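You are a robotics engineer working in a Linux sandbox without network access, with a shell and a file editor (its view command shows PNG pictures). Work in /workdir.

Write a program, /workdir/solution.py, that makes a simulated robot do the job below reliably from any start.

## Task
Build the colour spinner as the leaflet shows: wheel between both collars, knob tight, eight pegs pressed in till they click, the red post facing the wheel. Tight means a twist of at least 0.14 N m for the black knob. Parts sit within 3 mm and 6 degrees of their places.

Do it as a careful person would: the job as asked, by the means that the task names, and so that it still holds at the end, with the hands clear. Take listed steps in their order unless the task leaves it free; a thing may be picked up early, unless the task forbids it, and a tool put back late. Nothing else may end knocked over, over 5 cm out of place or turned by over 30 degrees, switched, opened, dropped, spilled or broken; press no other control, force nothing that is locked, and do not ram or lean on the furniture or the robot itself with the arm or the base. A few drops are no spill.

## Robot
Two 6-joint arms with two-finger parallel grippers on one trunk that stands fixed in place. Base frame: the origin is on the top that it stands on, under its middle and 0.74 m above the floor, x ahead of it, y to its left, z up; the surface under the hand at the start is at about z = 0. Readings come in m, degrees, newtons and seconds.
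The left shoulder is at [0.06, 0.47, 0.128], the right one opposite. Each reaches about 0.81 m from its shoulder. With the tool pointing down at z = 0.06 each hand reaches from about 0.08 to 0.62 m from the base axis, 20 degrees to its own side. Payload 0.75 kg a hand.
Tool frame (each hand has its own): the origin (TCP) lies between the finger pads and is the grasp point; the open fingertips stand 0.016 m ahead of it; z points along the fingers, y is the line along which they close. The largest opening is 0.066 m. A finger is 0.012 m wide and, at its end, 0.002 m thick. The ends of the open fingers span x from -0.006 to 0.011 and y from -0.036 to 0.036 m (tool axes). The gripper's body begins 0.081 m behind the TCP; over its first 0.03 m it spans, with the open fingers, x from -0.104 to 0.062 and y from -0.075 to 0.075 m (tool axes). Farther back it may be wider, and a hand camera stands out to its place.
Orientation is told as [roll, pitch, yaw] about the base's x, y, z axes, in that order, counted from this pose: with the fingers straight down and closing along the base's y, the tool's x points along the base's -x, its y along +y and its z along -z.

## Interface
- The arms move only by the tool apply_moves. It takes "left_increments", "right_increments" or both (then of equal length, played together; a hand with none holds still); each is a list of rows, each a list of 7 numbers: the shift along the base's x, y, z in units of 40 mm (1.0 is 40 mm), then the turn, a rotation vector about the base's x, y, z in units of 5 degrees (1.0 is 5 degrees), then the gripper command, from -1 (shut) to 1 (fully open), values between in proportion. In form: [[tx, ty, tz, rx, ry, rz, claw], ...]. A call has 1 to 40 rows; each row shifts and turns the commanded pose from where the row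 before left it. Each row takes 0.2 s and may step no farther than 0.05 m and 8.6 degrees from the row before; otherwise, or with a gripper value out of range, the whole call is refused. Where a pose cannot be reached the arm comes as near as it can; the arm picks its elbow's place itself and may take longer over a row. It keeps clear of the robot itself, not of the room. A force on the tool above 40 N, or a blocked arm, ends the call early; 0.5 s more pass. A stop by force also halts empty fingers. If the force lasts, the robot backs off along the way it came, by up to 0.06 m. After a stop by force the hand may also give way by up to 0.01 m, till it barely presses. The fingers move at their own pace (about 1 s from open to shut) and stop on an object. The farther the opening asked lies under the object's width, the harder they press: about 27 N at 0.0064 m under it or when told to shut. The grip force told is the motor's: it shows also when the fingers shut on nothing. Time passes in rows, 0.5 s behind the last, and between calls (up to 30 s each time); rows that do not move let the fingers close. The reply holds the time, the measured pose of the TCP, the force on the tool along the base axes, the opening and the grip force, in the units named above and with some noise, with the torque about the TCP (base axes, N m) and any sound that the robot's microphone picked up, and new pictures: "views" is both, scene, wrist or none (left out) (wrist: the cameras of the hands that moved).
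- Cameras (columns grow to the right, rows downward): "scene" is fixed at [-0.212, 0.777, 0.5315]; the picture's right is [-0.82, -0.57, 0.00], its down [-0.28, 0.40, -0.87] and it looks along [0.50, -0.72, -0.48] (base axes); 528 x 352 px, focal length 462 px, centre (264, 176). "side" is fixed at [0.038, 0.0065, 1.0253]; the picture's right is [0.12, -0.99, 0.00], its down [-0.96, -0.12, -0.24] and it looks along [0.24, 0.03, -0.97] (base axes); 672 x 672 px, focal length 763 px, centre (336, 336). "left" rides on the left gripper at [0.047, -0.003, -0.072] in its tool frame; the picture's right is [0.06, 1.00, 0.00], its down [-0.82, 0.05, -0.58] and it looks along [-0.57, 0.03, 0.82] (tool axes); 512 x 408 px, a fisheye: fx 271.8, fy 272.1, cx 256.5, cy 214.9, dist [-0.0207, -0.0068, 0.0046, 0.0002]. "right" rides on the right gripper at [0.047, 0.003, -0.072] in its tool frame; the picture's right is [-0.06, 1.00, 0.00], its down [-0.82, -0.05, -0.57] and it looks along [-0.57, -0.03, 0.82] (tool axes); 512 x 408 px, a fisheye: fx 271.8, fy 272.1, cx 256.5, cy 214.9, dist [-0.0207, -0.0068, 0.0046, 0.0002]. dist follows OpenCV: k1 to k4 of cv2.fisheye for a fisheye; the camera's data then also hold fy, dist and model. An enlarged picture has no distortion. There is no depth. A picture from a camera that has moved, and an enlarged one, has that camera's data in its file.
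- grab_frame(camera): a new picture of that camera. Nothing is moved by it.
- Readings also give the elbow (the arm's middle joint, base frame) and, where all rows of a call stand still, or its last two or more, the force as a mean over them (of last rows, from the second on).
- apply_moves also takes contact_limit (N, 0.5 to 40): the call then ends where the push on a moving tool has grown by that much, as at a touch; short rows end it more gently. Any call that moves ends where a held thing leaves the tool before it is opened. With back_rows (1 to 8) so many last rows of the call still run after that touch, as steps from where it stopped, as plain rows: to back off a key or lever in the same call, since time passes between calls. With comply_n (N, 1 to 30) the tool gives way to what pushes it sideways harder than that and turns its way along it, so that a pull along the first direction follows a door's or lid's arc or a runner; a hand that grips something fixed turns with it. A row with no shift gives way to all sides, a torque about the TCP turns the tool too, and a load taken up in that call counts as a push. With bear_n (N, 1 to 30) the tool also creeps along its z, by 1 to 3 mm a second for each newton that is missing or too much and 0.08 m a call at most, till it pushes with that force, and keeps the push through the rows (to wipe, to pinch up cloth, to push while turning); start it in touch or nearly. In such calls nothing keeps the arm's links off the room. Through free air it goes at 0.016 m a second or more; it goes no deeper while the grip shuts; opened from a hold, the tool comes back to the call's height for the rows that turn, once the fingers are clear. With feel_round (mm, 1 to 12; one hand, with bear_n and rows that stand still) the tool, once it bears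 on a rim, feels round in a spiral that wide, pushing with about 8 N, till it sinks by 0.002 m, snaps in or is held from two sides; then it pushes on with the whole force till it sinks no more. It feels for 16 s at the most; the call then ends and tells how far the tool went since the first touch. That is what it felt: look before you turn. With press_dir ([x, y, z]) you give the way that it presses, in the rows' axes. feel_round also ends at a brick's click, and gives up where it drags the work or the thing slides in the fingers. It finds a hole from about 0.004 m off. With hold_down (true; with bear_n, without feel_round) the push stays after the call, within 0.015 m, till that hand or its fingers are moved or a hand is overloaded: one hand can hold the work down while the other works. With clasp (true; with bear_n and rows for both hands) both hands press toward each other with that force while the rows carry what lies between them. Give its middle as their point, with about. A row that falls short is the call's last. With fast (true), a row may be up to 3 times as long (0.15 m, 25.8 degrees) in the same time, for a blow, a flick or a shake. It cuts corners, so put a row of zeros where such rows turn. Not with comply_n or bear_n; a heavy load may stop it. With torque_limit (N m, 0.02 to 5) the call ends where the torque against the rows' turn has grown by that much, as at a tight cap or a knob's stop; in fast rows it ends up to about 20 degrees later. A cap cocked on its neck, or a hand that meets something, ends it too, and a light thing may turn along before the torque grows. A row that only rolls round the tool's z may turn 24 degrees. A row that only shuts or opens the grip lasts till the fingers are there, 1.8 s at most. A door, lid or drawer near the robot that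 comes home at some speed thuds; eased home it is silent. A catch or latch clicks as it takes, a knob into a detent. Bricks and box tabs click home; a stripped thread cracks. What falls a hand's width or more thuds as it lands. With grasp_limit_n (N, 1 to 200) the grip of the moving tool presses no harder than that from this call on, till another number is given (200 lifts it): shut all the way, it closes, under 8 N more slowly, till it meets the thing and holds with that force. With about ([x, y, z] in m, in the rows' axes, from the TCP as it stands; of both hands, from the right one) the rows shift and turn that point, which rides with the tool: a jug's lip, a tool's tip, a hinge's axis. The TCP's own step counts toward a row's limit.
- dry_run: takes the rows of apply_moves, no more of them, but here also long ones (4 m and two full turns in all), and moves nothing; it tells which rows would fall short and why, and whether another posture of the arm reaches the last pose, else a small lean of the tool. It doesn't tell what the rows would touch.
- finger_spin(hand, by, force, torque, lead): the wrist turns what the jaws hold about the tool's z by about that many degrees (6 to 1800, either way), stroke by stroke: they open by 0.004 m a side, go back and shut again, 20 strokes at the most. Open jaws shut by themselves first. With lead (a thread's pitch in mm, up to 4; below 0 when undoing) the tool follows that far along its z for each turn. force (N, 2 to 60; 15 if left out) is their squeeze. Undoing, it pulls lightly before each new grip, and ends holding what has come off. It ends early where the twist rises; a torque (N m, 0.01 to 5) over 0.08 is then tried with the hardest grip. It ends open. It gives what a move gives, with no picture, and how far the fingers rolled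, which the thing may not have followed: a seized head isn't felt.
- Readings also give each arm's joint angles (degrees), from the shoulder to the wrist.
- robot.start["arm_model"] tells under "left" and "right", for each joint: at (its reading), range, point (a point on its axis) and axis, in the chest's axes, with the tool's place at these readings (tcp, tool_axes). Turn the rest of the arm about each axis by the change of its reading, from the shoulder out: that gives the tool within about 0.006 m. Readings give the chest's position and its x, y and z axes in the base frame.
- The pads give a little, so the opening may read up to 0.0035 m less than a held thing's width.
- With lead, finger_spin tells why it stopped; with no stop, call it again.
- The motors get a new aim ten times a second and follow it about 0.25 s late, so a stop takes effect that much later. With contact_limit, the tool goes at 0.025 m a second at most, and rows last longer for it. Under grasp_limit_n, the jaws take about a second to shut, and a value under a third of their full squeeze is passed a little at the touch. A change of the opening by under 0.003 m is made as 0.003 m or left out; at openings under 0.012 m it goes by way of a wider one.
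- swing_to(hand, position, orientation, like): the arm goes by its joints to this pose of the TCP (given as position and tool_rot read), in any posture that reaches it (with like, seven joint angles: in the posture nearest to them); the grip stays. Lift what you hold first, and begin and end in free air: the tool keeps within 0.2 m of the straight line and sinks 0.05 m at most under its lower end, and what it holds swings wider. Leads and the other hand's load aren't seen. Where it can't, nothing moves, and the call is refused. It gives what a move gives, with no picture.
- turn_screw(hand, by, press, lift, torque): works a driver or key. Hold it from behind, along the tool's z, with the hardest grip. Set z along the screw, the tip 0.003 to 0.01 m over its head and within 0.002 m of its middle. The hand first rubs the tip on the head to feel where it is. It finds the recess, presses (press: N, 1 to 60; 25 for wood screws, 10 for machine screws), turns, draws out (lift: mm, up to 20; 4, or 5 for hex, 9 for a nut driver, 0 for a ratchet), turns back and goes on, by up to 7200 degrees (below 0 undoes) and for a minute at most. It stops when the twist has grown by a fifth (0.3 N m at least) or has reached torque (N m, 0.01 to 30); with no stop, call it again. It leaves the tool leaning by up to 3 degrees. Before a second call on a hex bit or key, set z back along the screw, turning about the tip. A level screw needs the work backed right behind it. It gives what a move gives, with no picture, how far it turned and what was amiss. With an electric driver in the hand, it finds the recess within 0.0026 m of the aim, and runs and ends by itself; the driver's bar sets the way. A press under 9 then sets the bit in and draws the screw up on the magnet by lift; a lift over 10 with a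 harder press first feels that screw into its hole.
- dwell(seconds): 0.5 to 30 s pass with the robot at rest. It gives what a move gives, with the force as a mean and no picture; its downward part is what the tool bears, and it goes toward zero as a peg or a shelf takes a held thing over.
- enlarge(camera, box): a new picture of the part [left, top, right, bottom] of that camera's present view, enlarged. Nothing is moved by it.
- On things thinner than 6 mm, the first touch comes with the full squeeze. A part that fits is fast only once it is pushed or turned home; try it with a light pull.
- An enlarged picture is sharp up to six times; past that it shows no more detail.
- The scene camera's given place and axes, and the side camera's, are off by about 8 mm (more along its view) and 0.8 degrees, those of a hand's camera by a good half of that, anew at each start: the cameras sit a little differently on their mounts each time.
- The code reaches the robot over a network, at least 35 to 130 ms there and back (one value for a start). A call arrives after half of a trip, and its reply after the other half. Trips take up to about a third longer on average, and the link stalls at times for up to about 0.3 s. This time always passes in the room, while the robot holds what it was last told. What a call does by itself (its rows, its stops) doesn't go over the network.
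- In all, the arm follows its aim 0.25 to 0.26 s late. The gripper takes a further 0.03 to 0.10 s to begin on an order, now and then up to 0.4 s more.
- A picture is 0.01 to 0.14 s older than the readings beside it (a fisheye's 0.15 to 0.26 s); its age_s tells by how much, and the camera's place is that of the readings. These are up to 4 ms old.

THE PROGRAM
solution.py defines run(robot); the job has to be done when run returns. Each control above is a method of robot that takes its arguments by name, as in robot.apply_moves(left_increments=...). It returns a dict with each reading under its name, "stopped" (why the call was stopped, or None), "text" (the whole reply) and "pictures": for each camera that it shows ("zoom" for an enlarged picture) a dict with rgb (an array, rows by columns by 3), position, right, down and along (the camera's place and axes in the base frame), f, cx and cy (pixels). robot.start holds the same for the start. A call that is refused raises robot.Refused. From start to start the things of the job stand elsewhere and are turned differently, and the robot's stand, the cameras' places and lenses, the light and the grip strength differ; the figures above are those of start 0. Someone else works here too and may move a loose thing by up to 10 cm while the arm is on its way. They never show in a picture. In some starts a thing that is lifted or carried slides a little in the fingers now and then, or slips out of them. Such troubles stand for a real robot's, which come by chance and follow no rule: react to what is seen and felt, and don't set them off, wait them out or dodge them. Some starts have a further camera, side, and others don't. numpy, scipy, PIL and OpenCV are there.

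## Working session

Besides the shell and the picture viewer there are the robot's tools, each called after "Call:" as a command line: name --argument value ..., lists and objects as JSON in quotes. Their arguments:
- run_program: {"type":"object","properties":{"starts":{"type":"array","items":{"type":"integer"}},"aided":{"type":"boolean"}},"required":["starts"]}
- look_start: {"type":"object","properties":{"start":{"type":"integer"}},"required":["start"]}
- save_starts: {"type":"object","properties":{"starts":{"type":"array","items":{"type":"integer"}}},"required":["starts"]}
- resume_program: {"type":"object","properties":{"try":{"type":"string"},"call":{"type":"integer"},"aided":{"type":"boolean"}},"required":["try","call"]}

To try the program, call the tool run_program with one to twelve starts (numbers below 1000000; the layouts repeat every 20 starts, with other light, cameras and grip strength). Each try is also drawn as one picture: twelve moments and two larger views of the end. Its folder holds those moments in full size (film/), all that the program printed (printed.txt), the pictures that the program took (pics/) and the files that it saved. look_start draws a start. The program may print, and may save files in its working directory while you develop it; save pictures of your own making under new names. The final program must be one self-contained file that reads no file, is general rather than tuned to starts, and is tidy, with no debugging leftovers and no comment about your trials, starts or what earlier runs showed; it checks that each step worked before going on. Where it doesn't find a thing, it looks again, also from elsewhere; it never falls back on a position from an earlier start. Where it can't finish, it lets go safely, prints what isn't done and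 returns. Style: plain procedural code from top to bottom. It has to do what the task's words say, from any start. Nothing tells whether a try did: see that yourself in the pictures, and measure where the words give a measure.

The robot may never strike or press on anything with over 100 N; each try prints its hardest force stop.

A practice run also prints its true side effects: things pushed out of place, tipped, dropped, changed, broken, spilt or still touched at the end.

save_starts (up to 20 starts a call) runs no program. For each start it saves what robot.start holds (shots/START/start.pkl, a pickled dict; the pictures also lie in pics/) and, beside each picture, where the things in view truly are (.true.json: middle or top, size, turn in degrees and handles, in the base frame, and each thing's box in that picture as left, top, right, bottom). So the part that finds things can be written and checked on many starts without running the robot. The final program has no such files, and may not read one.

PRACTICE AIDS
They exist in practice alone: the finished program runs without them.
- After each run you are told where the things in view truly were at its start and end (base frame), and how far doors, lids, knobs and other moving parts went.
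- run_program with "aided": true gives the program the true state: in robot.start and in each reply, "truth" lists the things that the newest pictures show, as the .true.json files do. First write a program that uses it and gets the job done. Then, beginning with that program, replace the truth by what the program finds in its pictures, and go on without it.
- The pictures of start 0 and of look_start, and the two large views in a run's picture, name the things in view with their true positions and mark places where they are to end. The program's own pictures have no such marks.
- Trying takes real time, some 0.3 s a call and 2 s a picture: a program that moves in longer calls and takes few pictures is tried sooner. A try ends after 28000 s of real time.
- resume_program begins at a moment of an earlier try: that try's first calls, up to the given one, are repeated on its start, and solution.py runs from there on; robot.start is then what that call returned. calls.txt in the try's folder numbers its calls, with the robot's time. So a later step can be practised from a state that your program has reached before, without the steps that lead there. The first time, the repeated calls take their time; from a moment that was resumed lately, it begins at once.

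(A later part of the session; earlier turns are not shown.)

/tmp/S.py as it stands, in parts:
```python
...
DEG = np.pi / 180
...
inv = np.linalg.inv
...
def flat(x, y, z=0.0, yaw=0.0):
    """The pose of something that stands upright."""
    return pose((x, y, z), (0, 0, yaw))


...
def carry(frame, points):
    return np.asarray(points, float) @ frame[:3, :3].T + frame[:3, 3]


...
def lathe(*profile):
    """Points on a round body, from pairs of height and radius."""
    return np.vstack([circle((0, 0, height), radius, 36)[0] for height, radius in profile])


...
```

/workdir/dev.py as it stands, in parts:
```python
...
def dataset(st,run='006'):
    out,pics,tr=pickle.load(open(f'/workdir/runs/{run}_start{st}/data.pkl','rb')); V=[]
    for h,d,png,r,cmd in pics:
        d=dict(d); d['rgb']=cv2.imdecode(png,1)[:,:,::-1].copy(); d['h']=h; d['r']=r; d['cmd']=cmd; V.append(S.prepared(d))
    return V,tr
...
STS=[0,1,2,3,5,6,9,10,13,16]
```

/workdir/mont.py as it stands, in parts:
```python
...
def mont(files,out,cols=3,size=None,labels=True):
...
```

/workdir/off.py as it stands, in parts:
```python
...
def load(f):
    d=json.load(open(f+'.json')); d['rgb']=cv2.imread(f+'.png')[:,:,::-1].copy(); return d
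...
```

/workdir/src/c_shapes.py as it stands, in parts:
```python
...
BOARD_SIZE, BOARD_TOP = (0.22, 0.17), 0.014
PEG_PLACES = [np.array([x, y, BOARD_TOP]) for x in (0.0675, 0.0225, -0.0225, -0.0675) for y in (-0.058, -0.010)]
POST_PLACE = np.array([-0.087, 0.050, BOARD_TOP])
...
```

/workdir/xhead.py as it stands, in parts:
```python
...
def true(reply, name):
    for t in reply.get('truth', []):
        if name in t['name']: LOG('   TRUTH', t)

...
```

```bash
cd /workdir && cat dev.py show.py mont.py x2.py xhead.py; ls runs; cat shots/0/pics/*side.true.json | head -c 5000
```

```text
import sys,types,pickle,numpy as np,cv2,glob
from mont import mont
np.set_printoptions(precision=2,suppress=True,linewidth=220)
def source(): return ''.join(open(f).read() for f in sorted(glob.glob('/workdir/src/*.py')))
S=types.ModuleType('S'); S.DEBUG=None
open('/tmp/S.py','w').write(source())
exec(compile(source(),'/tmp/S.py','exec'),S.__dict__)
globals().update({k:v for k,v in S.__dict__.items() if not k.startswith('__')})
def dbg(shot,frame,points,visible,hits): shot.setdefault('marks',[]).append((S.project(shot,S.carry(frame,points)),visible,hits))
S.DEBUG=dbg; S.LOG=print; S.KEEP=lambda *a:0
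def drawn(shot,s=2,last=None,gamma=.7):
    im=cv2.resize(np.clip(255*(shot['plain'][:,:,::-1]/200.)**gamma,0,255).astype(np.uint8),None,fx=s,fy=s,interpolation=cv2.INTER_CUBIC)
    for uv,vis,hit in shot.get('marks',[])[-last if last else 0:]:
        for u,v,h in zip(uv,vis,hit): cv2.circle(im,tuple(int(c) for c in np.clip(((u+.5)*s-.5)*16,-1e5,1e5)),16,(0,255,0) if h else (0,0,255) if v else (255,128,0),-1,cv2.LINE_AA,4)
    return im
def dataset(st,run='006'):
    out,pics,tr=pickle.load(open(f'/workdir/runs/{run}_start{st}/data.pkl','rb')); V=[]
    for h,d,png,r,cmd in pics:
        d=dict(d); d['rgb']=cv2.imdecode(png,1)[:,:,::-1].copy(); d['h']=h; d['r']=r; d['cmd']=cmd; V.append(S.prepared(d))
    return V,tr
def rundir(run,st): return glob.glob(f'/workdir/runs/{int(run):03d}_start{st}')[0]
def getshot(run,st,n):
    d=pickle.load(open(f'{rundir(run,st)}/shot{n:03d}.pkl','rb')); d['rgb']=cv2.imdecode(d['png'],1)[:,:,::-1].copy(); return S.prepared(d)
def replay(run,st,n):
    sh=getshot(run,st,n); side,P,a,t=sh['state']; S.job['doubt']=P; S.arms.clear(); S.arms.update(a); S.things.clear(); S.things.update(t); sh['marks']=[]
    arm=a[side]
    if arm['mount'] is None: S.calibrate_fingers(side,sh)
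    sh.update(side=side,reading=arm['reading'],camera=S.true_pose(side)@arm['mount'])
    for patch in S.finger_patches(arm['opening']): S.cover(sh,S.carry(inv(arm['mount']),patch))
    return sh
STS=[0,1,2,3,5,6,9,10,13,16]
# show.py run start n1,n2,... [cols size last box]
from dev import *
run,st=sys.argv[1:3]; ns=[int(v) for v in sys.argv[3].split(',')]; a=sys.argv[4:]+['']*4
cols=int(a[0] or 3); size=int(a[1] or 660); last=int(a[2] or 1); box=[int(v) for v in a[3].split(',')] if a[3] else [0,0,512,408]
s=max(2,int(np.ceil(size/(box[2]-box[0])))); I=[]
for n in ns:
    sh=getshot(run,st,n)
    if last<0: sh['marks']=[]
    im=drawn(sh,s,max(last,0))[box[1]*s:box[3]*s,box[0]*s:box[2]*s].copy(); cv2.putText(im,str(n),(5,30),0,1,(0,255,255),2); I.append(im)
mont(I,'v/a.png',cols,size)
import sys,cv2,numpy as np
def mont(files,out,cols=3,size=None,labels=True):
    ims=[cv2.imread(f) if isinstance(f,str) else f for f in files]
    if size: ims=[cv2.resize(i,(size,int(size*i.shape[0]/i.shape[1])),interpolation=cv2.INTER_AREA if size<i.shape[1] else cv2.INTER_CUBIC) for i in ims]
    H=max(i.shape[0] for i in ims);W=max(i.shape[1] for i in ims)
    rows=(len(ims)+cols-1)//cols
    o=np.zeros((rows*H,cols*W,3),np.uint8)
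    for k,i in enumerate(ims):
        i=i.copy()
        if labels and isinstance(files[k],str): cv2.putText(i,files[k].split('/')[-1][:-4],(3,14),0,0.5,(0,255,255),1)
        o[k//cols*H:k//cols*H+i.shape[0],k%cols*W:k%cols*W+i.shape[1]]=i
    cv2.imwrite(out,o)
if __name__=='__main__':
    mont(sys.argv[4:],sys.argv[1],int(sys.argv[2]),int(sys.argv[3]) or None)

ZOOMS = []

COLLAR = lathe((0, 0.012), (0.012, 0.012))
def collar_outline(eye):
    return joined([silhouette(COLLAR, eye, 40), circle(0.012 * UP, 0.0054, 16), circle(0.012 * UP, 0.012, 24)])

def azimuth(side, point):
    return heading(point[:2] - SHOULDER[side][:2])

def survey():
    for side, name, floor, spots in (('right', 'board', 0, [(0.31, -0.17)]), ('left', 'wheel', TRAY_FLOOR, [(0.33, 0.36)]), ('left', 'base', 0, [(0.31, 0.12)])):
        for x, y in spots:
            shot = look(side, (grasp_pose((x, y, 0.27), 0, -6 * DEG), FAST))
            if shot and discover(shot, name, floor, (x, y), 0.2):
                break
        c = things[name][:3, 3]
        for yaw, lean, z in ((-35, 10, 0.16), (45, 15, 0.14)):
            yaw = yaw * DEG + 0.5 * azimuth(side, c)
            shot = look(side, (grasp_pose(c + [0.01 * np.cos(yaw), 0.01 * np.sin(yaw), z], yaw, lean * DEG * (name != 'base')), FAST))
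            loosen(name, .0003, .1 * DEG)
            track(shot, name)
    move('left', (grasp_pose((0.25, 0.40, 0.22), 0), FAST))

def zoom(side, box=(176, 110, 336, 270)):
    r = job['robot'].enlarge(camera=side, box=list(box)); d = dict(r['pictures']['zoom']); d['camera'] = true_pose(side) @ arms[side]['mount'] @ inv(SHOTS[-1]['told']) @ prepared(d)['told']; d['things'] = dict(things); d['tool'] = true_pose(side); ZOOMS.append(d); pickle.dump(ZOOMS, open('zooms.pkl', 'wb'))

def true(reply, name):
    for t in reply.get('truth', []):
        if name in t['name']: LOG('   TRUTH', t)

def run(robot):
    try: go(robot)
    finally: FLUSH()


def zoom_at(side, point, half=60):
    u = project(SHOTS[-1], carry(inv(true_pose(side) @ arms[side]['mount']), [point]))[0]
    u = np.clip(u, half, [512 - half, 408 - half]); zoom(side, [int(v) for v in (*(u - half), *(u + half))])

def go(robot):
    begin(robot)
    for side, arm in arms.items():
        goal = arm['reading']; goal = raised(goal, 0.01)
        note(robot.swing_to(hand=side, position=list(goal[:3, 3]), orientation=list(Rotation.from_matrix((goal @ FINGERS_DOWN)[:3, :3]).as_euler('xyz', degrees=True)))); arm['command'] = goal
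    survey()
    side = 'right'; arm = arms[side]
    T = {t['name']: np.array(t['centre']) for t in robot.start['truth']}
    k = T['black knob']
    for d, yaw, lean in (((-.02, -.02, .035), 35, 45), ((0.02, 0, .05), 0, -20), ((0.0, -0.04, .03), 70, 40)):
        shot = look(side, (grasp_pose(k + d + 0.04 * UP, yaw * DEG, lean * DEG), FAST), (grasp_pose(k + d, yaw * DEG, lean * DEG), .01)); track(shot, 'board'); zoom_at(side, k)
    k = T['red marker post']
    for d, yaw, lean in (((0.01, -.05, .05), 85, 40), ((0.03, 0, .1), 20, -20)):
        shot = look(side, (grasp_pose(k + d + 0.04 * UP, yaw * DEG, lean * DEG), FAST), (grasp_pose(k + d, yaw * DEG, lean * DEG), .01)); track(shot, 'board'); zoom_at(side, k + [0, 0, .02], 100)
    place = lambda: carry(things['board'], PEG_PLACES[0])
    G = lambda h: grasp_pose(place() + h * UP, azimuth(side, place()), 25 * DEG)
    shot = look(side, (G(0.13), FAST), (G(0.05), FAST), opening=0.03); track(shot, 'board')
    shot = look(side, (G(0.03), .01), (G(0.009), SLOW)); track(shot, 'board'); zoom_at(side, place() + .008 * UP)
    move(side, opening=0, rest=6)
    shot = look(side, (G(0.03), SLOW)); track(shot, 'board'); zoom_at(side, place() + .02 * UP)
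    true(robot.grab_frame(camera=side), 'peg')
    for z in (.019, .015, .012, .009, .006, .003, 0, -.005):
        move(side, (G(z), SLOW), free=False)
    move(side, (G(.009), SLOW), free=False)
    move(side, opening=0.03, rest=5)
    shot = look(side, (G(0.06), .01))

ZOOMS = []

COLLAR = lathe((0, 0.012), (0.012, 0.012))
def collar_outline(eye):
    return joined([silhouette(COLLAR, eye, 40), circle(0.012 * UP, 0.0054, 16), circle(0.012 * UP, 0.012, 24)])

def azimuth(side, point):
    return heading(point[:2] - SHOULDER[side][:2])

def survey():
    for side, name, floor, spots in (('right', 'board', 0, [(0.31, -0.17)]), ('left', 'wheel', TRAY_FLOOR, [(0.33, 0.36)]), ('left', 'base', 0, [(0.31, 0.12)])):
        for x, y in spots:
            shot = look(side, (grasp_pose((x, y, 0.27), 0, -6 * DEG), FAST))
            if shot and discover(shot, name, floor, (x, y), 0.2):
                break
        c = things[name][:3, 3]
        for yaw, lean, z in ((-35, 10, 0.16), (45, 15, 0.14)):
            yaw = yaw * DEG + 0.5 * azimuth(side, c)
            shot = look(side, (grasp_pose(c + [0.01 * np.cos(yaw), 0.01 * np.sin(yaw), z], yaw, lean * DEG * (name != 'base')), FAST))
            loosen(name, .0003, .1 * DEG)
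            track(shot, name)
    move('left', (grasp_pose((0.25, 0.40, 0.22), 0), FAST))

def zoom(side, box=(176, 110, 336, 270)):
    r = job['robot'].enlarge(camera=side, box=list(box)); d = dict(r['pictures']['zoom']); d['camera'] = true_pose(side) @ arms[side]['mount'] @ inv(SHOTS[-1]['told']) @ prepared(d)['told']; d['things'] = dict(things); d['tool'] = true_pose(side); ZOOMS.append(d); pickle.dump(ZOOMS, open('zooms.pkl', 'wb'))

def true(reply, name):
    for t in reply.get('truth', []):
        if name in t['name']: LOG('   TRUTH', t)

def run(robot):
    try: go(robot)
    finally: FLUSH()

002_start5
003_start5
004_start0
005_start0
005_start3
006_start0
006_start1
006_start10
006_start13
006_start16
006_start2
006_start3
006_start5
006_start6
006_start9
007_start0
007_start3
007_start7
008_start0
008_start9
009_start9
{"time_s": 0.0, "things": [{"name": "spindle base", "centre": [0.295, 0.139, 0.046], "size": [0.23, 0.19, 0.091], "yaw": -93.0, "tilt": 0, "foot_top_z": [0.0, 0.091], "box": [163, 247, 356, 410]}, {"name": "brass collar", "centre": [0.34, -0.103, 0.02], "size": [0.024, 0.024, 0.012], "yaw": -90.0, "tilt": 0, "foot_top_z": [0.014, 0.026], "box": [432, 305, 450, 325]}, {"name": "colour wheel", "centre": [0.321, 0.407, 0.022], "size": [0.17, 0.17, 0.032], "yaw": -99.0, "tilt": 0, "foot_top_z": [0.006, 0.038], "box": [17, 229, 136, 347]}, {"name": "brass collar", "centre": [0.34, -0.157, 0.02], "size": [0.024, 0.024, 0.012], "yaw": -90.0, "tilt": 0, "foot_top_z": [0.014, 0.026], "box": [471, 310, 490, 329]}, {"name": "red marker post", "centre": [0.358, -0.046, 0.045], "size": [0.049, 0.014, 0.082], "yaw": -180.0, "tilt": 0, "foot_top_z": [0.004, 0.086], "box": [393, 266, 411, 318]}, {"name": "black knob", "centre": [0.352, -0.219, 0.028], "size":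 [0.032, 0.032, 0.027], "yaw": -45.0, "tilt": 0, "foot_top_z": [0.014, 0.041], "box": [516, 301, 541, 327]}, {"name": "white peg", "centre": [0.28, -0.065, 0.02], "size": [0.013, 0.013, 0.028], "yaw": -90.0, "tilt": 0, "foot_top_z": [0.006, 0.034], "box": [404, 348, 415, 360]}, {"name": "white peg", "centre": [0.28, -0.11, 0.02], "size": [0.013, 0.013, 0.028], "yaw": -90.0, "tilt": 0, "foot_top_z": [0.006, 0.034], "box": [437, 352, 449, 364]}, {"name": "white peg", "centre": [0.28, -0.155, 0.02], "size": [0.013, 0.013, 0.028], "yaw": -90.0, "tilt": 0, "foot_top_z": [0.006, 0.034], "box": [470, 356, 482, 368]}, {"name": "white peg", "centre": [0.28, -0.2, 0.02], "size": [0.013, 0.013, 0.028], "yaw": -90.0, "tilt": 0, "foot_top_z": [0.006, 0.034], "box": [503, 360, 516, 372]}, {"name": "white peg", "centre": [0.232, -0.065, 0.02], "size": [0.013, 0.013, 0.028], "yaw": -90.0, "tilt": 0, "foot_top_z": [0.006, 0.034], "box": [401, 383, 411, 395]}, {"name": "white peg", "centre": [0.232, -0.11, 0.02], "size": [0.013, 0.013, 0.028], "yaw": -90.0, "tilt": 0, "foot_top_z": [0.006, 0.034], "box": [434, 387, 445, 399]}, {"name": "white peg", "centre": [0.232, -0.155, 0.02], "size": [0.013, 0.013, 0.028], "yaw": -90.0, "tilt": 0, "foot_top_z": [0.006, 0.034], "box": [467, 391, 479, 403]}, {"name": "white peg", "centre": [0.232, -0.2, 0.02], "size": [0.013, 0.013, 0.028], "yaw": -90.0, "tilt": 0, "foot_top_z": [0.006, 0.034], "box": [501, 395, 514, 407]}, {"name": "peg board", "centre": [0.29, -0.133, 0.007], "size": [0.22, 0.17, 0.014], "yaw": -90.0, "tilt": 0, "foot_top_z": [0.0, 0.014], "box": [371, 286, 544, 427]}, {"name": "colour spinner leaflet", "centre": [0.586, 0.203, 0.133], "size": [0.42, 0.193, 0.265], "yaw": -84.0, "tilt": 0, "foot_top_z": [0.0, 0.265], "box": [50, 0, 404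, 196]}]}
```

View /workdir/start0/pics/000_side.png

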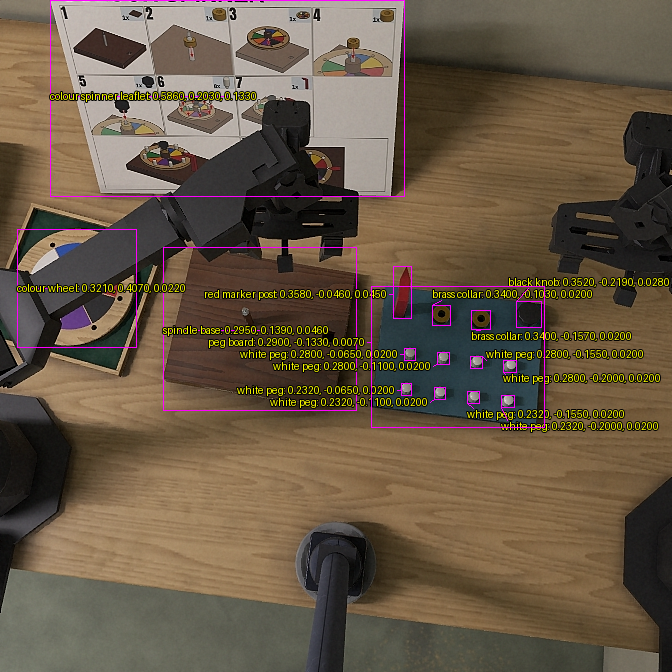

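View /workdir/start0/pics/000_scene.png

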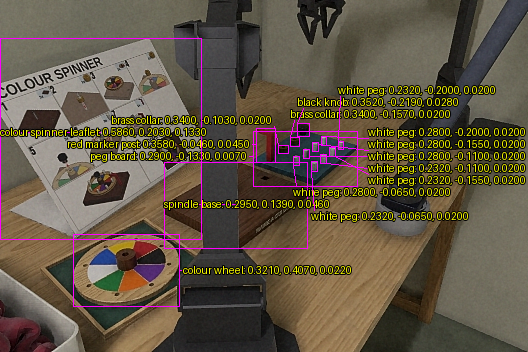

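```bash
cd /workdir && cat > t15.py <<'EOF'
from dev import *
Z=pickle.load(open('runs/009_start9/zooms.pkl','rb'))
I=[]
for z in Z:
    im=z['rgb'][:,:,::-1].astype(np.float32); im=np.clip(255*(im/np.percentile(im,99))**.55,0,255).astype(np.uint8)
    print(im.shape,z['f'],z['camera'][:3,3]); I.append(im)
for k,i in enumerate(I): cv2.imwrite(f'v/z{k}.png',i)
mont(I[:3],'v/a.png',3,660); mont(I[3:],'v/b.png',2,768)
EOF
python3 t15.py
```

```text
(512, 512, 3) 996.7 [ 0.22 -0.3   0.09]
(512, 512, 3) 981.8 [ 0.33 -0.22  0.17]
(512, 512, 3) 1038.0 [ 0.29 -0.35  0.09]
(512, 512, 3) 575.3 [ 0.36 -0.18  0.13]
(512, 512, 3) 558.2 [ 0.35 -0.08  0.23]
(512, 512, 3) 1088.6 [ 0.19 -0.26  0.08]
(512, 512, 3) 1054.7 [ 0.19 -0.26  0.1 ]
```

View /workdir/v/a.png

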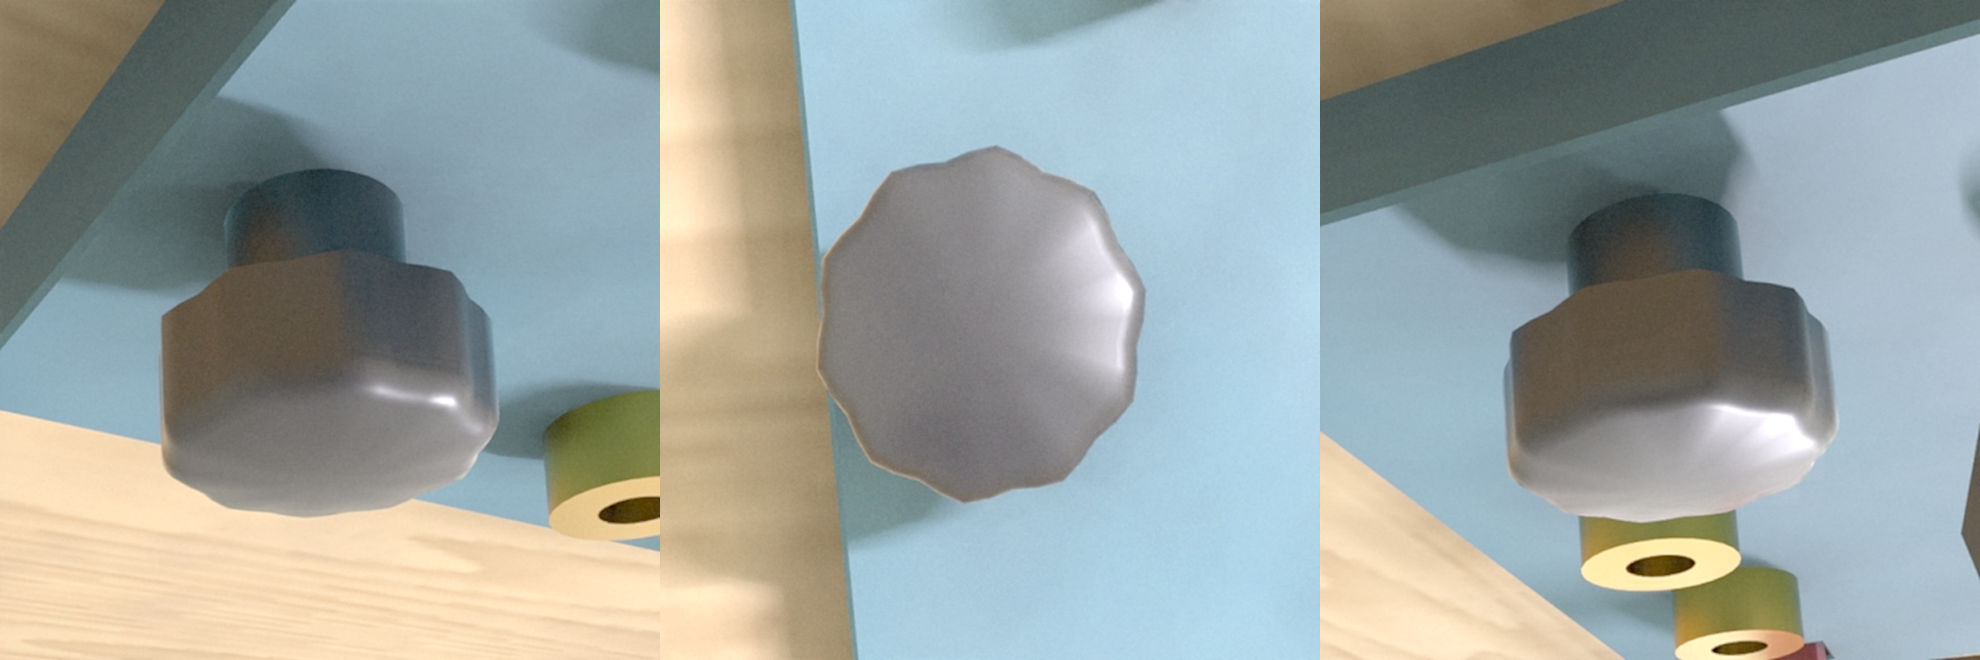

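View /workdir/v/b.png

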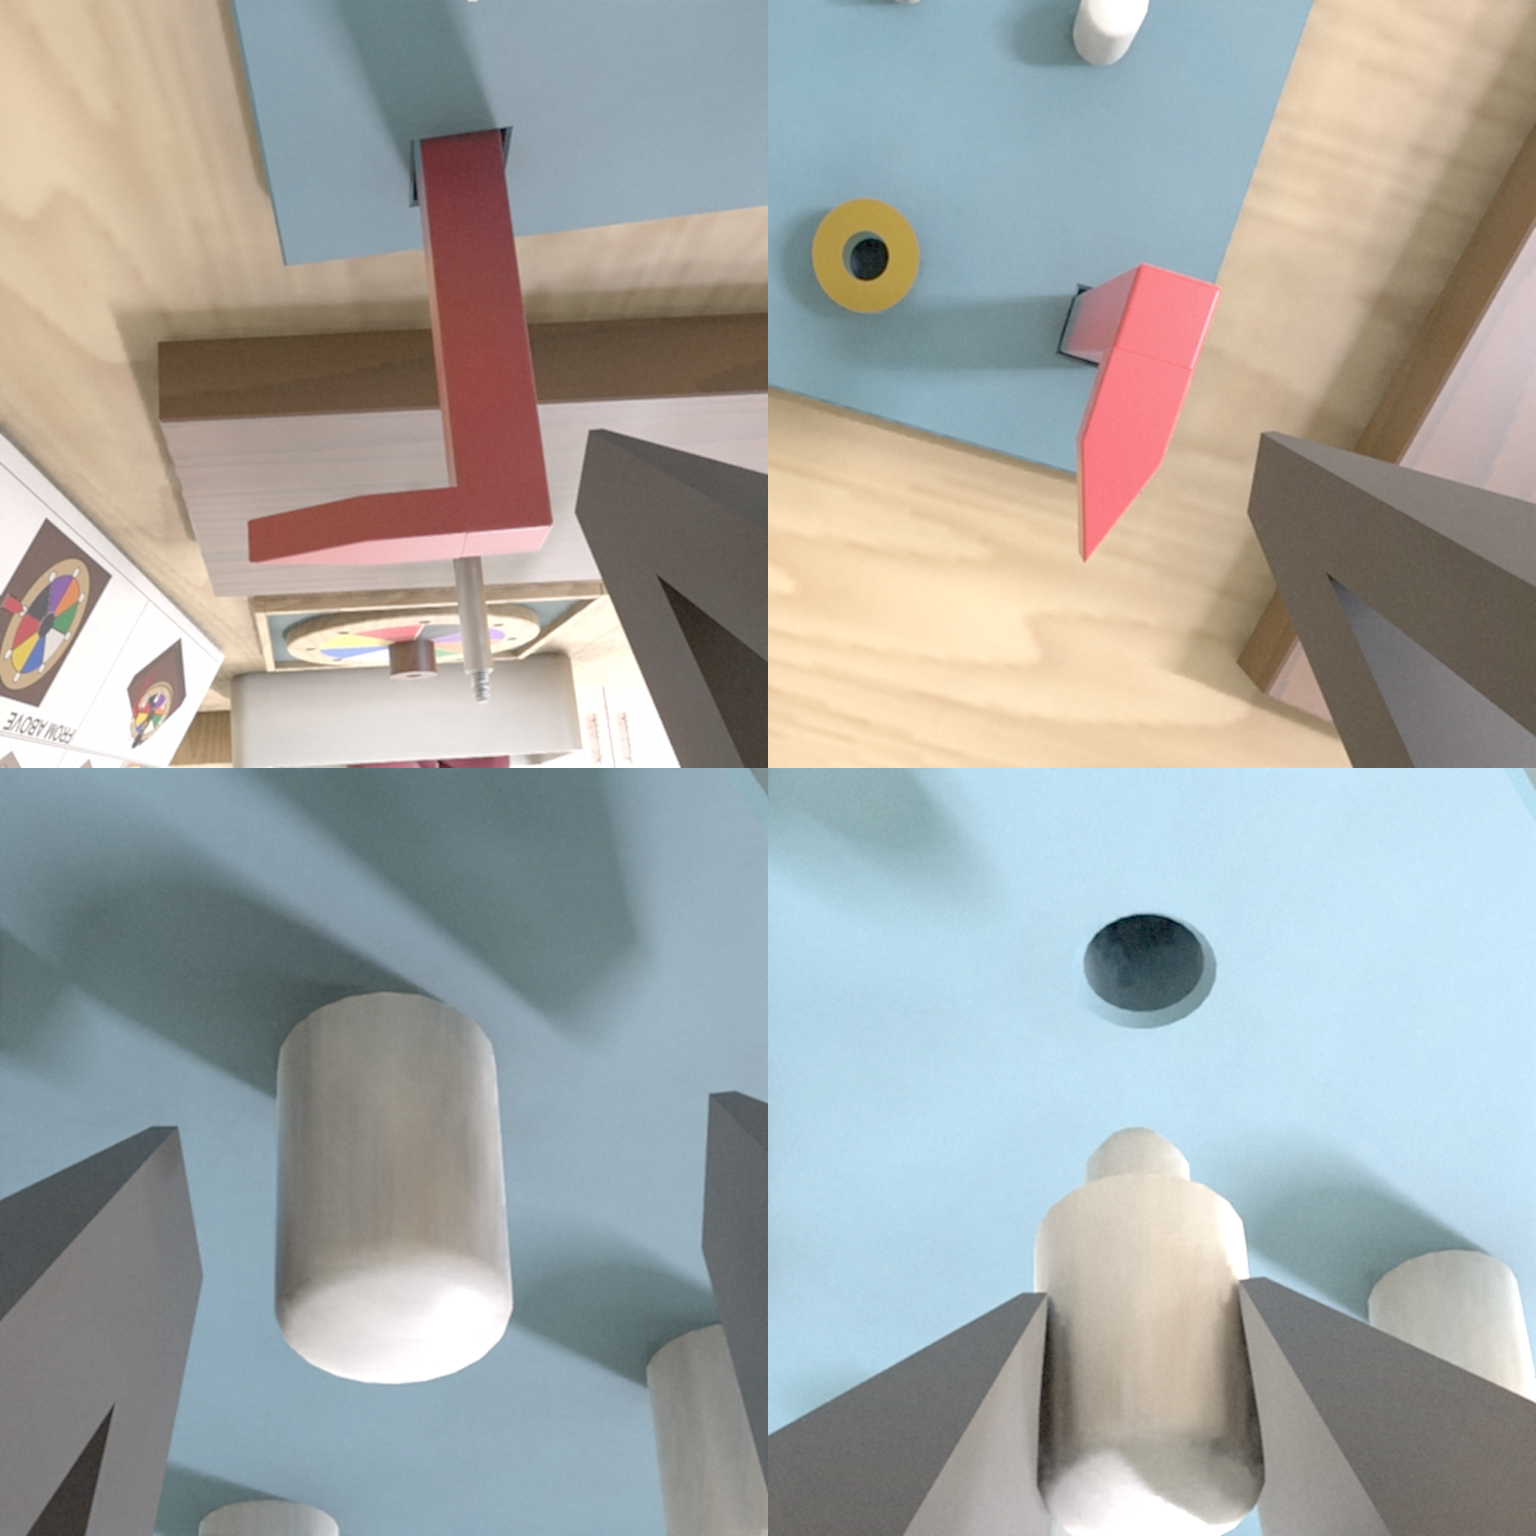

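```bash
cd /workdir && cat > t15.py <<'EOF'
from dev import *
from scipy.optimize import least_squares
Z=pickle.load(open('runs/009_start9/zooms.pkl','rb'))
def pr(z,P):
    c=carry(inv(z['camera']),P); return c[:,:2]/c[:,2:]*z['f']+[z['cx'],z['cy']]
# post: hand-picked corners (768 scale)
A={ # name: (view3 px),(view4 px)
}
def post(p):
    x,y,yaw,w,top,th,L1,L2,z0=p
    F=flat(x,y,0,yaw)
    return lambda P: carry(F,P)
def res(p):
    x,y,yaw,w,top,th,L1,L2,dz,dx,dy=p; F=flat(x,y,0,yaw); h=w/2
    v3=[((-h,-h,top),(551,524)),((-h,h,top),(542,548)),((h,-h,top-th),(457,487)),((L1,-h,top-th),(360,496)),((L2,0,top-th),(249,521)),((L2,0,top),(249,561)),((h,-h,top),(466,533)),((h,h,top),(461,557))]
    v4=[((-h,-h,top),(1141-768,264)),((-h,h,top),(1220-768,287)),((h,-h,top),(1112-768,346)),((h,h,top),(1193-768,369)),((L1,-h,top),(1083-768,437)),((L1,h,top),(1162-768,465)),((L2,0,top),(1085-768,561))]
    r=[]
    for z,v,d in ((Z[3],v3,np.zeros(3)),(Z[4],v4,np.array([dx,dy,dz]))):
        r.append((pr(z,carry(F,[a for a,b in v])+d)-np.array([b for a,b in v])/1.5).ravel())
    return np.r_[np.concatenate(r),dz*2000,dx*2000,dy*2000]
s=least_squares(res,[.34,-.046,0,.014,.086,.007,.022,.042,0,0,0],x_scale=.001); print(s.x*1000,s.fun)
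print(Z[3]['things']['board'], carry(Z[3]['things']['board'],POST_PLACE))
# knob
def star(z,r,g,yaw):
    a=np.arange(20)*18*DEG+yaw; R=np.where(np.arange(20)%2,g,r); return np.c_[R*np.cos(a),R*np.sin(a),np.full(20,z)]
def dist(z,bodies,px):
    d=[]
    for b in bodies:
        h=cv2.convexHull(np.float32(pr(z,b)*100)); d.append([cv2.pointPolygonTest(h,(float(u*100),float(v*100)),True)/100 for u,v in px])
    return np.array(d)
s5=512/660
def res(p):
    x,y,rn,rh,z1,z2,rt,x2,y2,x3,y3=p; B=Z[0]['things']['board'][2,3]+BOARD_TOP
    neck=lathe((0,rn),(z1,rn)); head=lathe((z1,rh),(z2,rh),(.027,rt))
    r=[]
    for z,o,n,h in ((Z[0],(0,0),[(225,225),(226,255),(405,215),(405,255),(325,169),(270,180),(380,184)],[(161,320),(161,440),(497,400),(493,340),(350,251),(235,268),(452,270),(310,517),(215,500),(410,507),(175,475)]),
        (Z[2],(x2,y2),[(1568,245),(1569,280),(1738,235),(1742,272),(1660,194),(1610,203),(1715,207)],[(1505,380),(1508,460),(1837,410),(1828,340),(1700,269),(1580,288),(1790,287),(1650,522),(1560,505),(1760,508)]),
        (Z[1],(x3,y3),[],[(997,146),(1092,191),(1145,290),(1133,402),(1065,481),(968,502),(872,463),(818,369),(826,262),(891,173)])):
        off=1320 if z is Z[2] else 660 if z is Z[1] else 0
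        for b,px in ((neck,n),(head,h)):
            if px: r.append(dist(z,[b+[x+o[0],y+o[1],B]],(np.array(px)-[off,0])*s5)[0])
    return np.r_[np.concatenate(r),np.array([x2,y2,x3,y3])*1000]
s=least_squares(res,[.321,-.224,.009,.016,.012,.025,.008,0,0,0,0],x_scale=.001,diff_step=None,jac='3-point') ; 
def J(f,p,n=30):
    p=np.array(p,float)
    for i in range(n):
        r=f(p); A=np.array([(f(p+d)-f(p-d))/4e-4 for d in 2e-4*np.eye(len(p))]).T
        p-=np.linalg.solve(A.T@A+1e6*np.eye(len(p)),A.T@r)
    return p,f(p)
p,r=J(res,[.321,-.224,.009,.016,.012,.025,.008,0,0,0,0]); print(p*1000,r)
def res(p):
    x,y,z,r,z1,r2,z2,rp,zp,rt,x2,y2,z3=p
    body=lathe((0,r),(z1,r),(z2,r2),(.02,.0005)); pin=lathe((0,rp),(-zp,rp),(-.008,rt))
    r1=dist(Z[5],[body+[x,y,z]],(np.array([(277,1070),(275,1290),(497,1065),(512,1300),(390,992),(320,1007),(460,1010),(395,1384),(330,1372),(460,1370),(290,1342),(500,1338)])-[0,768])/1.5)[0]
    r2_=dist(Z[6],[body+[x2,y2,z3]],(np.array([(1035,1240),(1036,1280),(1244,1230),(1249,1270),(1140,1175),(1075,1188),(1210,1188),(1037,1480),(1265,1480),(1060,1520),(1245,1518)])-[768,768])/1.5)[0]
    r3=dist(Z[6],[pin+[x2,y2,z3]],(np.array([(1087,1165),(1189,1165),(1138,1128),(1112,1136),(1165,1136),(1097,1150),(1180,1150)])-[768,768])/1.5)[0]
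    return np.r_[r1,r2_,r3,(r-.0065)*1e4,(z-.0145)*2000]
P=carry(Z[5]['things']['board'],PEG_PLACES[0])
p,r=J(res,[*P,.0065,.017,.004,.0195,.0033,.005,.002,P[0],P[1],P[2]+.021]); print(P*1000,p*1000,r)
EOF
python3 t15.py
```

```text
[335.73 -46.41  16.32  13.34  87.21   7.48  22.24  41.91  -0.19   0.43   0.21] [ 0.82  0.25 -1.85  0.77  1.75  0.09  0.91  0.14 -0.45 -0.49  0.63  0.72 -1.11 -0.73 -1.28 -0.84 -0.45 -1.42  0.48 -0.95  0.96  0.66 -0.78  0.41  0.54  2.51 -1.33 -1.85  0.49  0.34 -0.39  0.85  0.42]
[[ 0.01  1.   -0.    0.29]
 [-1.    0.01  0.   -0.13]
 [ 0.    0.    1.    0.  ]
 [ 0.    0.    0.    1.  ]] [ 0.34 -0.05  0.01]
[ 318.39 -226.1     8.99   16.41   12.76   24.85    8.      0.16    3.56    0.      1.47] [-2.03 -1.87  0.66  2.69 -0.12  0.12  2.21 -1.11  1.15 -0.2  -0.68  1.42  0.22 -1.19  0.16  4.04 -2.59  5.92 -0.91 -1.27  0.47  0.29 -0.72 -2.41  2.38 -0.71 -1.4  -2.71 -2.14  0.5  -0.86  0.28 -3.13  2.93 -6.71 -0.53
  0.97  1.12  0.24 -0.35  1.36 -0.2   0.3   2.   -0.42  0.16  3.56  0.    1.47]
[ 229.45 -201.94   14.9 ] [ 229.75 -201.52   14.65    6.58   17.52    5.62   18.76    3.33    6.17    2.14  231.59 -200.56   37.99] [-1.06  0.29 -0.41  0.34  0.26 -0.53  0.41 -0.3   0.52 -0.03  0.56 -0.7  -1.12 -0.15  0.76 -0.27  1.2  -1.45 -0.31  1.34 -0.1   1.62 -1.69 -0.76  0.51  0.58 -0.32 -0.23 -0.32  0.62  0.75  0.3 ]
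```

```bash
cd /workdir && cat > t16.py <<'EOF'
from dev import *
import json
L={}
for s in range(20):
    T={}
    for f in glob.glob(f'shots/{s}/pics/*.true.json'):
        for t in json.load(open(f))['things']:
            T.setdefault(t['name'],{})[tuple(t['centre'])]=t
    L[s]={k:list(v.values()) for k,v in T.items()}
    g=lambda n:(L[s][n][0] if n in L[s] else None)
    b,l,p,bo,w=g('spindle base'),g('colour spinner leaflet'),g('red marker post'),g('peg board'),g('colour wheel')
    print(s,'base',b['centre'][:2],b['yaw'],'leaf',l and (l['centre'][:2],l['yaw'],l['size'][:2]),'post',p and (p['centre'][:2],p['yaw']),'board',bo and (bo['centre'][:2],bo['yaw']),'wheel',w and w['centre'][:2], [k for k in L[s] if k not in ('spindle base','colour spinner leaflet','red marker post','peg board','colour wheel','white peg','brass collar','black knob')])
pickle.dump(L,open('layouts.pkl','wb'))
EOF
python3 t16.py; grep -h "see base" runs/008_start0/log.txt | head -2; grep -h "see base" runs/008_start9/log.txt | head -2
```

```text
0 base [0.295, 0.139] -93.0 leaf ([0.586, 0.203], -84.0, [0.42, 0.193]) post ([0.358, -0.046], -180.0) board ([0.29, -0.133], -90.0) wheel [0.321, 0.407] []
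1 base [0.249, 0.131] 11.0 leaf ([0.589, 0.078], -86.0, [0.42, 0.193]) post ([0.351, -0.045], -179.0) board ([0.285, -0.133], -89.0) wheel [0.322, 0.41] []
2 base [0.321, 0.132] -157.0 leaf ([0.595, 0.092], -93.0, [0.42, 0.193]) post ([0.358, -0.046], -180.0) board ([0.29, -0.133], -90.0) wheel [0.29, 0.415] []
3 base [0.291, 0.133] -104.0 leaf ([0.573, 0.088], -91.0, [0.42, 0.193]) post ([0.345, -0.044], -177.0) board ([0.282, -0.134], -87.0) wheel [0.303, 0.407] []
4 base [0.251, 0.137] 21.0 leaf ([0.57, 0.101], -86.0, [0.42, 0.193]) post ([0.358, -0.046], 180.0) board ([0.29, -0.133], -90.0) wheel [0.299, 0.394] []
5 base [0.277, 0.11] 175.0 leaf ([0.535, 0.103], -86.0, [0.42, 0.193]) post ([0.316, -0.049], 175.0) board ([0.241, -0.13], -95.0) wheel [0.27, 0.413] []
6 base [0.239, 0.123] 156.0 leaf ([0.584, 0.165], -92.0, [0.42, 0.193]) post ([0.358, -0.046], 180.0) board ([0.29, -0.133], -90.0) wheel [0.307, 0.433] []
7 base [0.271, 0.132] -87.0 leaf ([0.586, 0.134], -81.0, [0.42, 0.193]) post ([0.344, -0.04], -176.0) board ([0.282, -0.132], -86.0) wheel [0.311, 0.392] []
8 base [0.311, 0.12] -171.0 leaf ([0.572, 0.115], -96.0, [0.42, 0.193]) post ([0.358, -0.046], -180.0) board ([0.29, -0.133], -90.0) wheel [0.314, 0.36] []
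9 base [0.312, 0.131] 173.0 leaf ([0.574, 0.249], -91.0, [0.42, 0.193]) post ([0.358, -0.046], -180.0) board ([0.29, -0.133], -90.0) wheel [0.341, 0.408] []
10 base [0.264, 0.026] -93.0 leaf None post ([0.358, -0.146], -180.0) board None wheel [0.305, 0.306] ['red t-shirt', 'washing basket']
11 base [0.29, 0.139] 159.0 leaf ([0.593, 0.132], -85.0, [0.42, 0.193]) post ([0.358, -0.046], -180.0) board ([0.29, -0.133], -90.0) wheel [0.296, 0.415] []
12 base [0.302, 0.142] -88.0 leaf ([0.594, 0.166], -88.0, [0.42, 0.193]) post ([0.355, -0.052], 178.0) board ([0.284, -0.136], -92.0) wheel [0.331, 0.412] []
13 base [0.287, 0.117] -92.0 leaf ([0.569, 0.056], -93.0, [0.42, 0.193]) post ([0.358, -0.046], 180.0) board ([0.29, -0.133], -90.0) wheel [0.317, 0.397] []
14 base [0.26, 0.029] -166.0 leaf None post ([0.358, -0.146], -180.0) board None wheel [0.286, 0.311] ['red t-shirt', 'washing basket']
15 base [0.294, 0.128] -96.0 leaf ([0.585, 0.173], -96.0, [0.42, 0.193]) post ([0.354, -0.044], -177.0) board ([0.291, -0.134], -87.0) wheel [0.309, 0.418] []
16 base [0.252, 0.114] -86.0 leaf ([0.59, 0.227], -88.0, [0.42, 0.193]) post ([0.358, -0.046], 180.0) board ([0.29, -0.133], -90.0) wheel [0.307, 0.386] []
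17 base [0.289, 0.134] 72.0 leaf ([0.583, 0.11], -88.0, [0.42, 0.193]) post ([0.345, -0.046], -179.0) board ([0.279, -0.134], -89.0) wheel [0.319, 0.412] []
18 base [0.326, 0.15] -92.0 leaf ([0.598, 0.006], -90.0, [0.42, 0.193]) post ([0.358, -0.046], -180.0) board ([0.29, -0.133], -90.0) wheel [0.334, 0.41] []
19 base [0.311, 0.131] 8.0 leaf ([0.592, 0.167], -87.0, [0.42, 0.193]) post ([0.358, -0.046], 180.0) board ([0.29, -0.133], -90.0) wheel [0.289, 0.399] []
see base 0.89 177 [1.  1.1 0.8] [0.  0.1 2.6] at [294.7 138.    0.3] -93.4 err [ 0.4 -0.2 -0.2 -1.9  0.2 -4.7]
see base 0.95 151 [-0.1  0.1  0.1] [0.1 0.1 0. ] at [294.9 138.3   0.3] -93.3 err [ 0.5 -0.1 -0.3 -2.   0.2 -4.8]
see base 0.91 186 [-0.9 -0.5  0.9] [-0.1  0.  -1.2] at [319.1 131.8   0.3] 172.9 err [ 0.6 -0.2 -0.2 -1.3 -1.4  1.5]
see base 0.82 141 [ 0.  -0.2  0.1] [-0.1  0.   0. ] at [318.9 131.6   0.3] 172.9 err [ 0.6 -0.1 -0.2 -1.3 -1.4  1.5]
```

```bash
cd /workdir && cat > t17.py <<'EOF'
from dev import *
I=[]
for st in STS:
    V,tr=dataset(st)
    R=[v for v in V if v['h']=='right']
    if st==0: print([(k,np.round(v['position'],2)) for k,v in enumerate(R)])
    I.append(R[1]['rgb'][:,:,::-1].copy())
mont(I,'v/a.png',4,490)
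EOF
python3 t17.py
```

```text
[(0, array([ 0.24, -0.13,  0.3 ])), (1, array([ 0.24, -0.13,  0.23])), (2, array([ 0.26, -0.22,  0.17])), (3, array([ 0.2 , -0.26,  0.12])), (4, array([ 0.24, -0.25,  0.11])), (5, array([ 0.24, -0.22,  0.14])), (6, array([ 0.29, -0.25,  0.15])), (7, array([ 0.29, -0.24,  0.18])), (8, array([ 0.18, -0.16,  0.18])), (9, array([ 0.26, -0.  ,  0.24])), (10, array([0.27, 0.03, 0.18])), (11, array([0.27, 0.06, 0.16])), (12, array([0.25, 0.01, 0.15]))]
```

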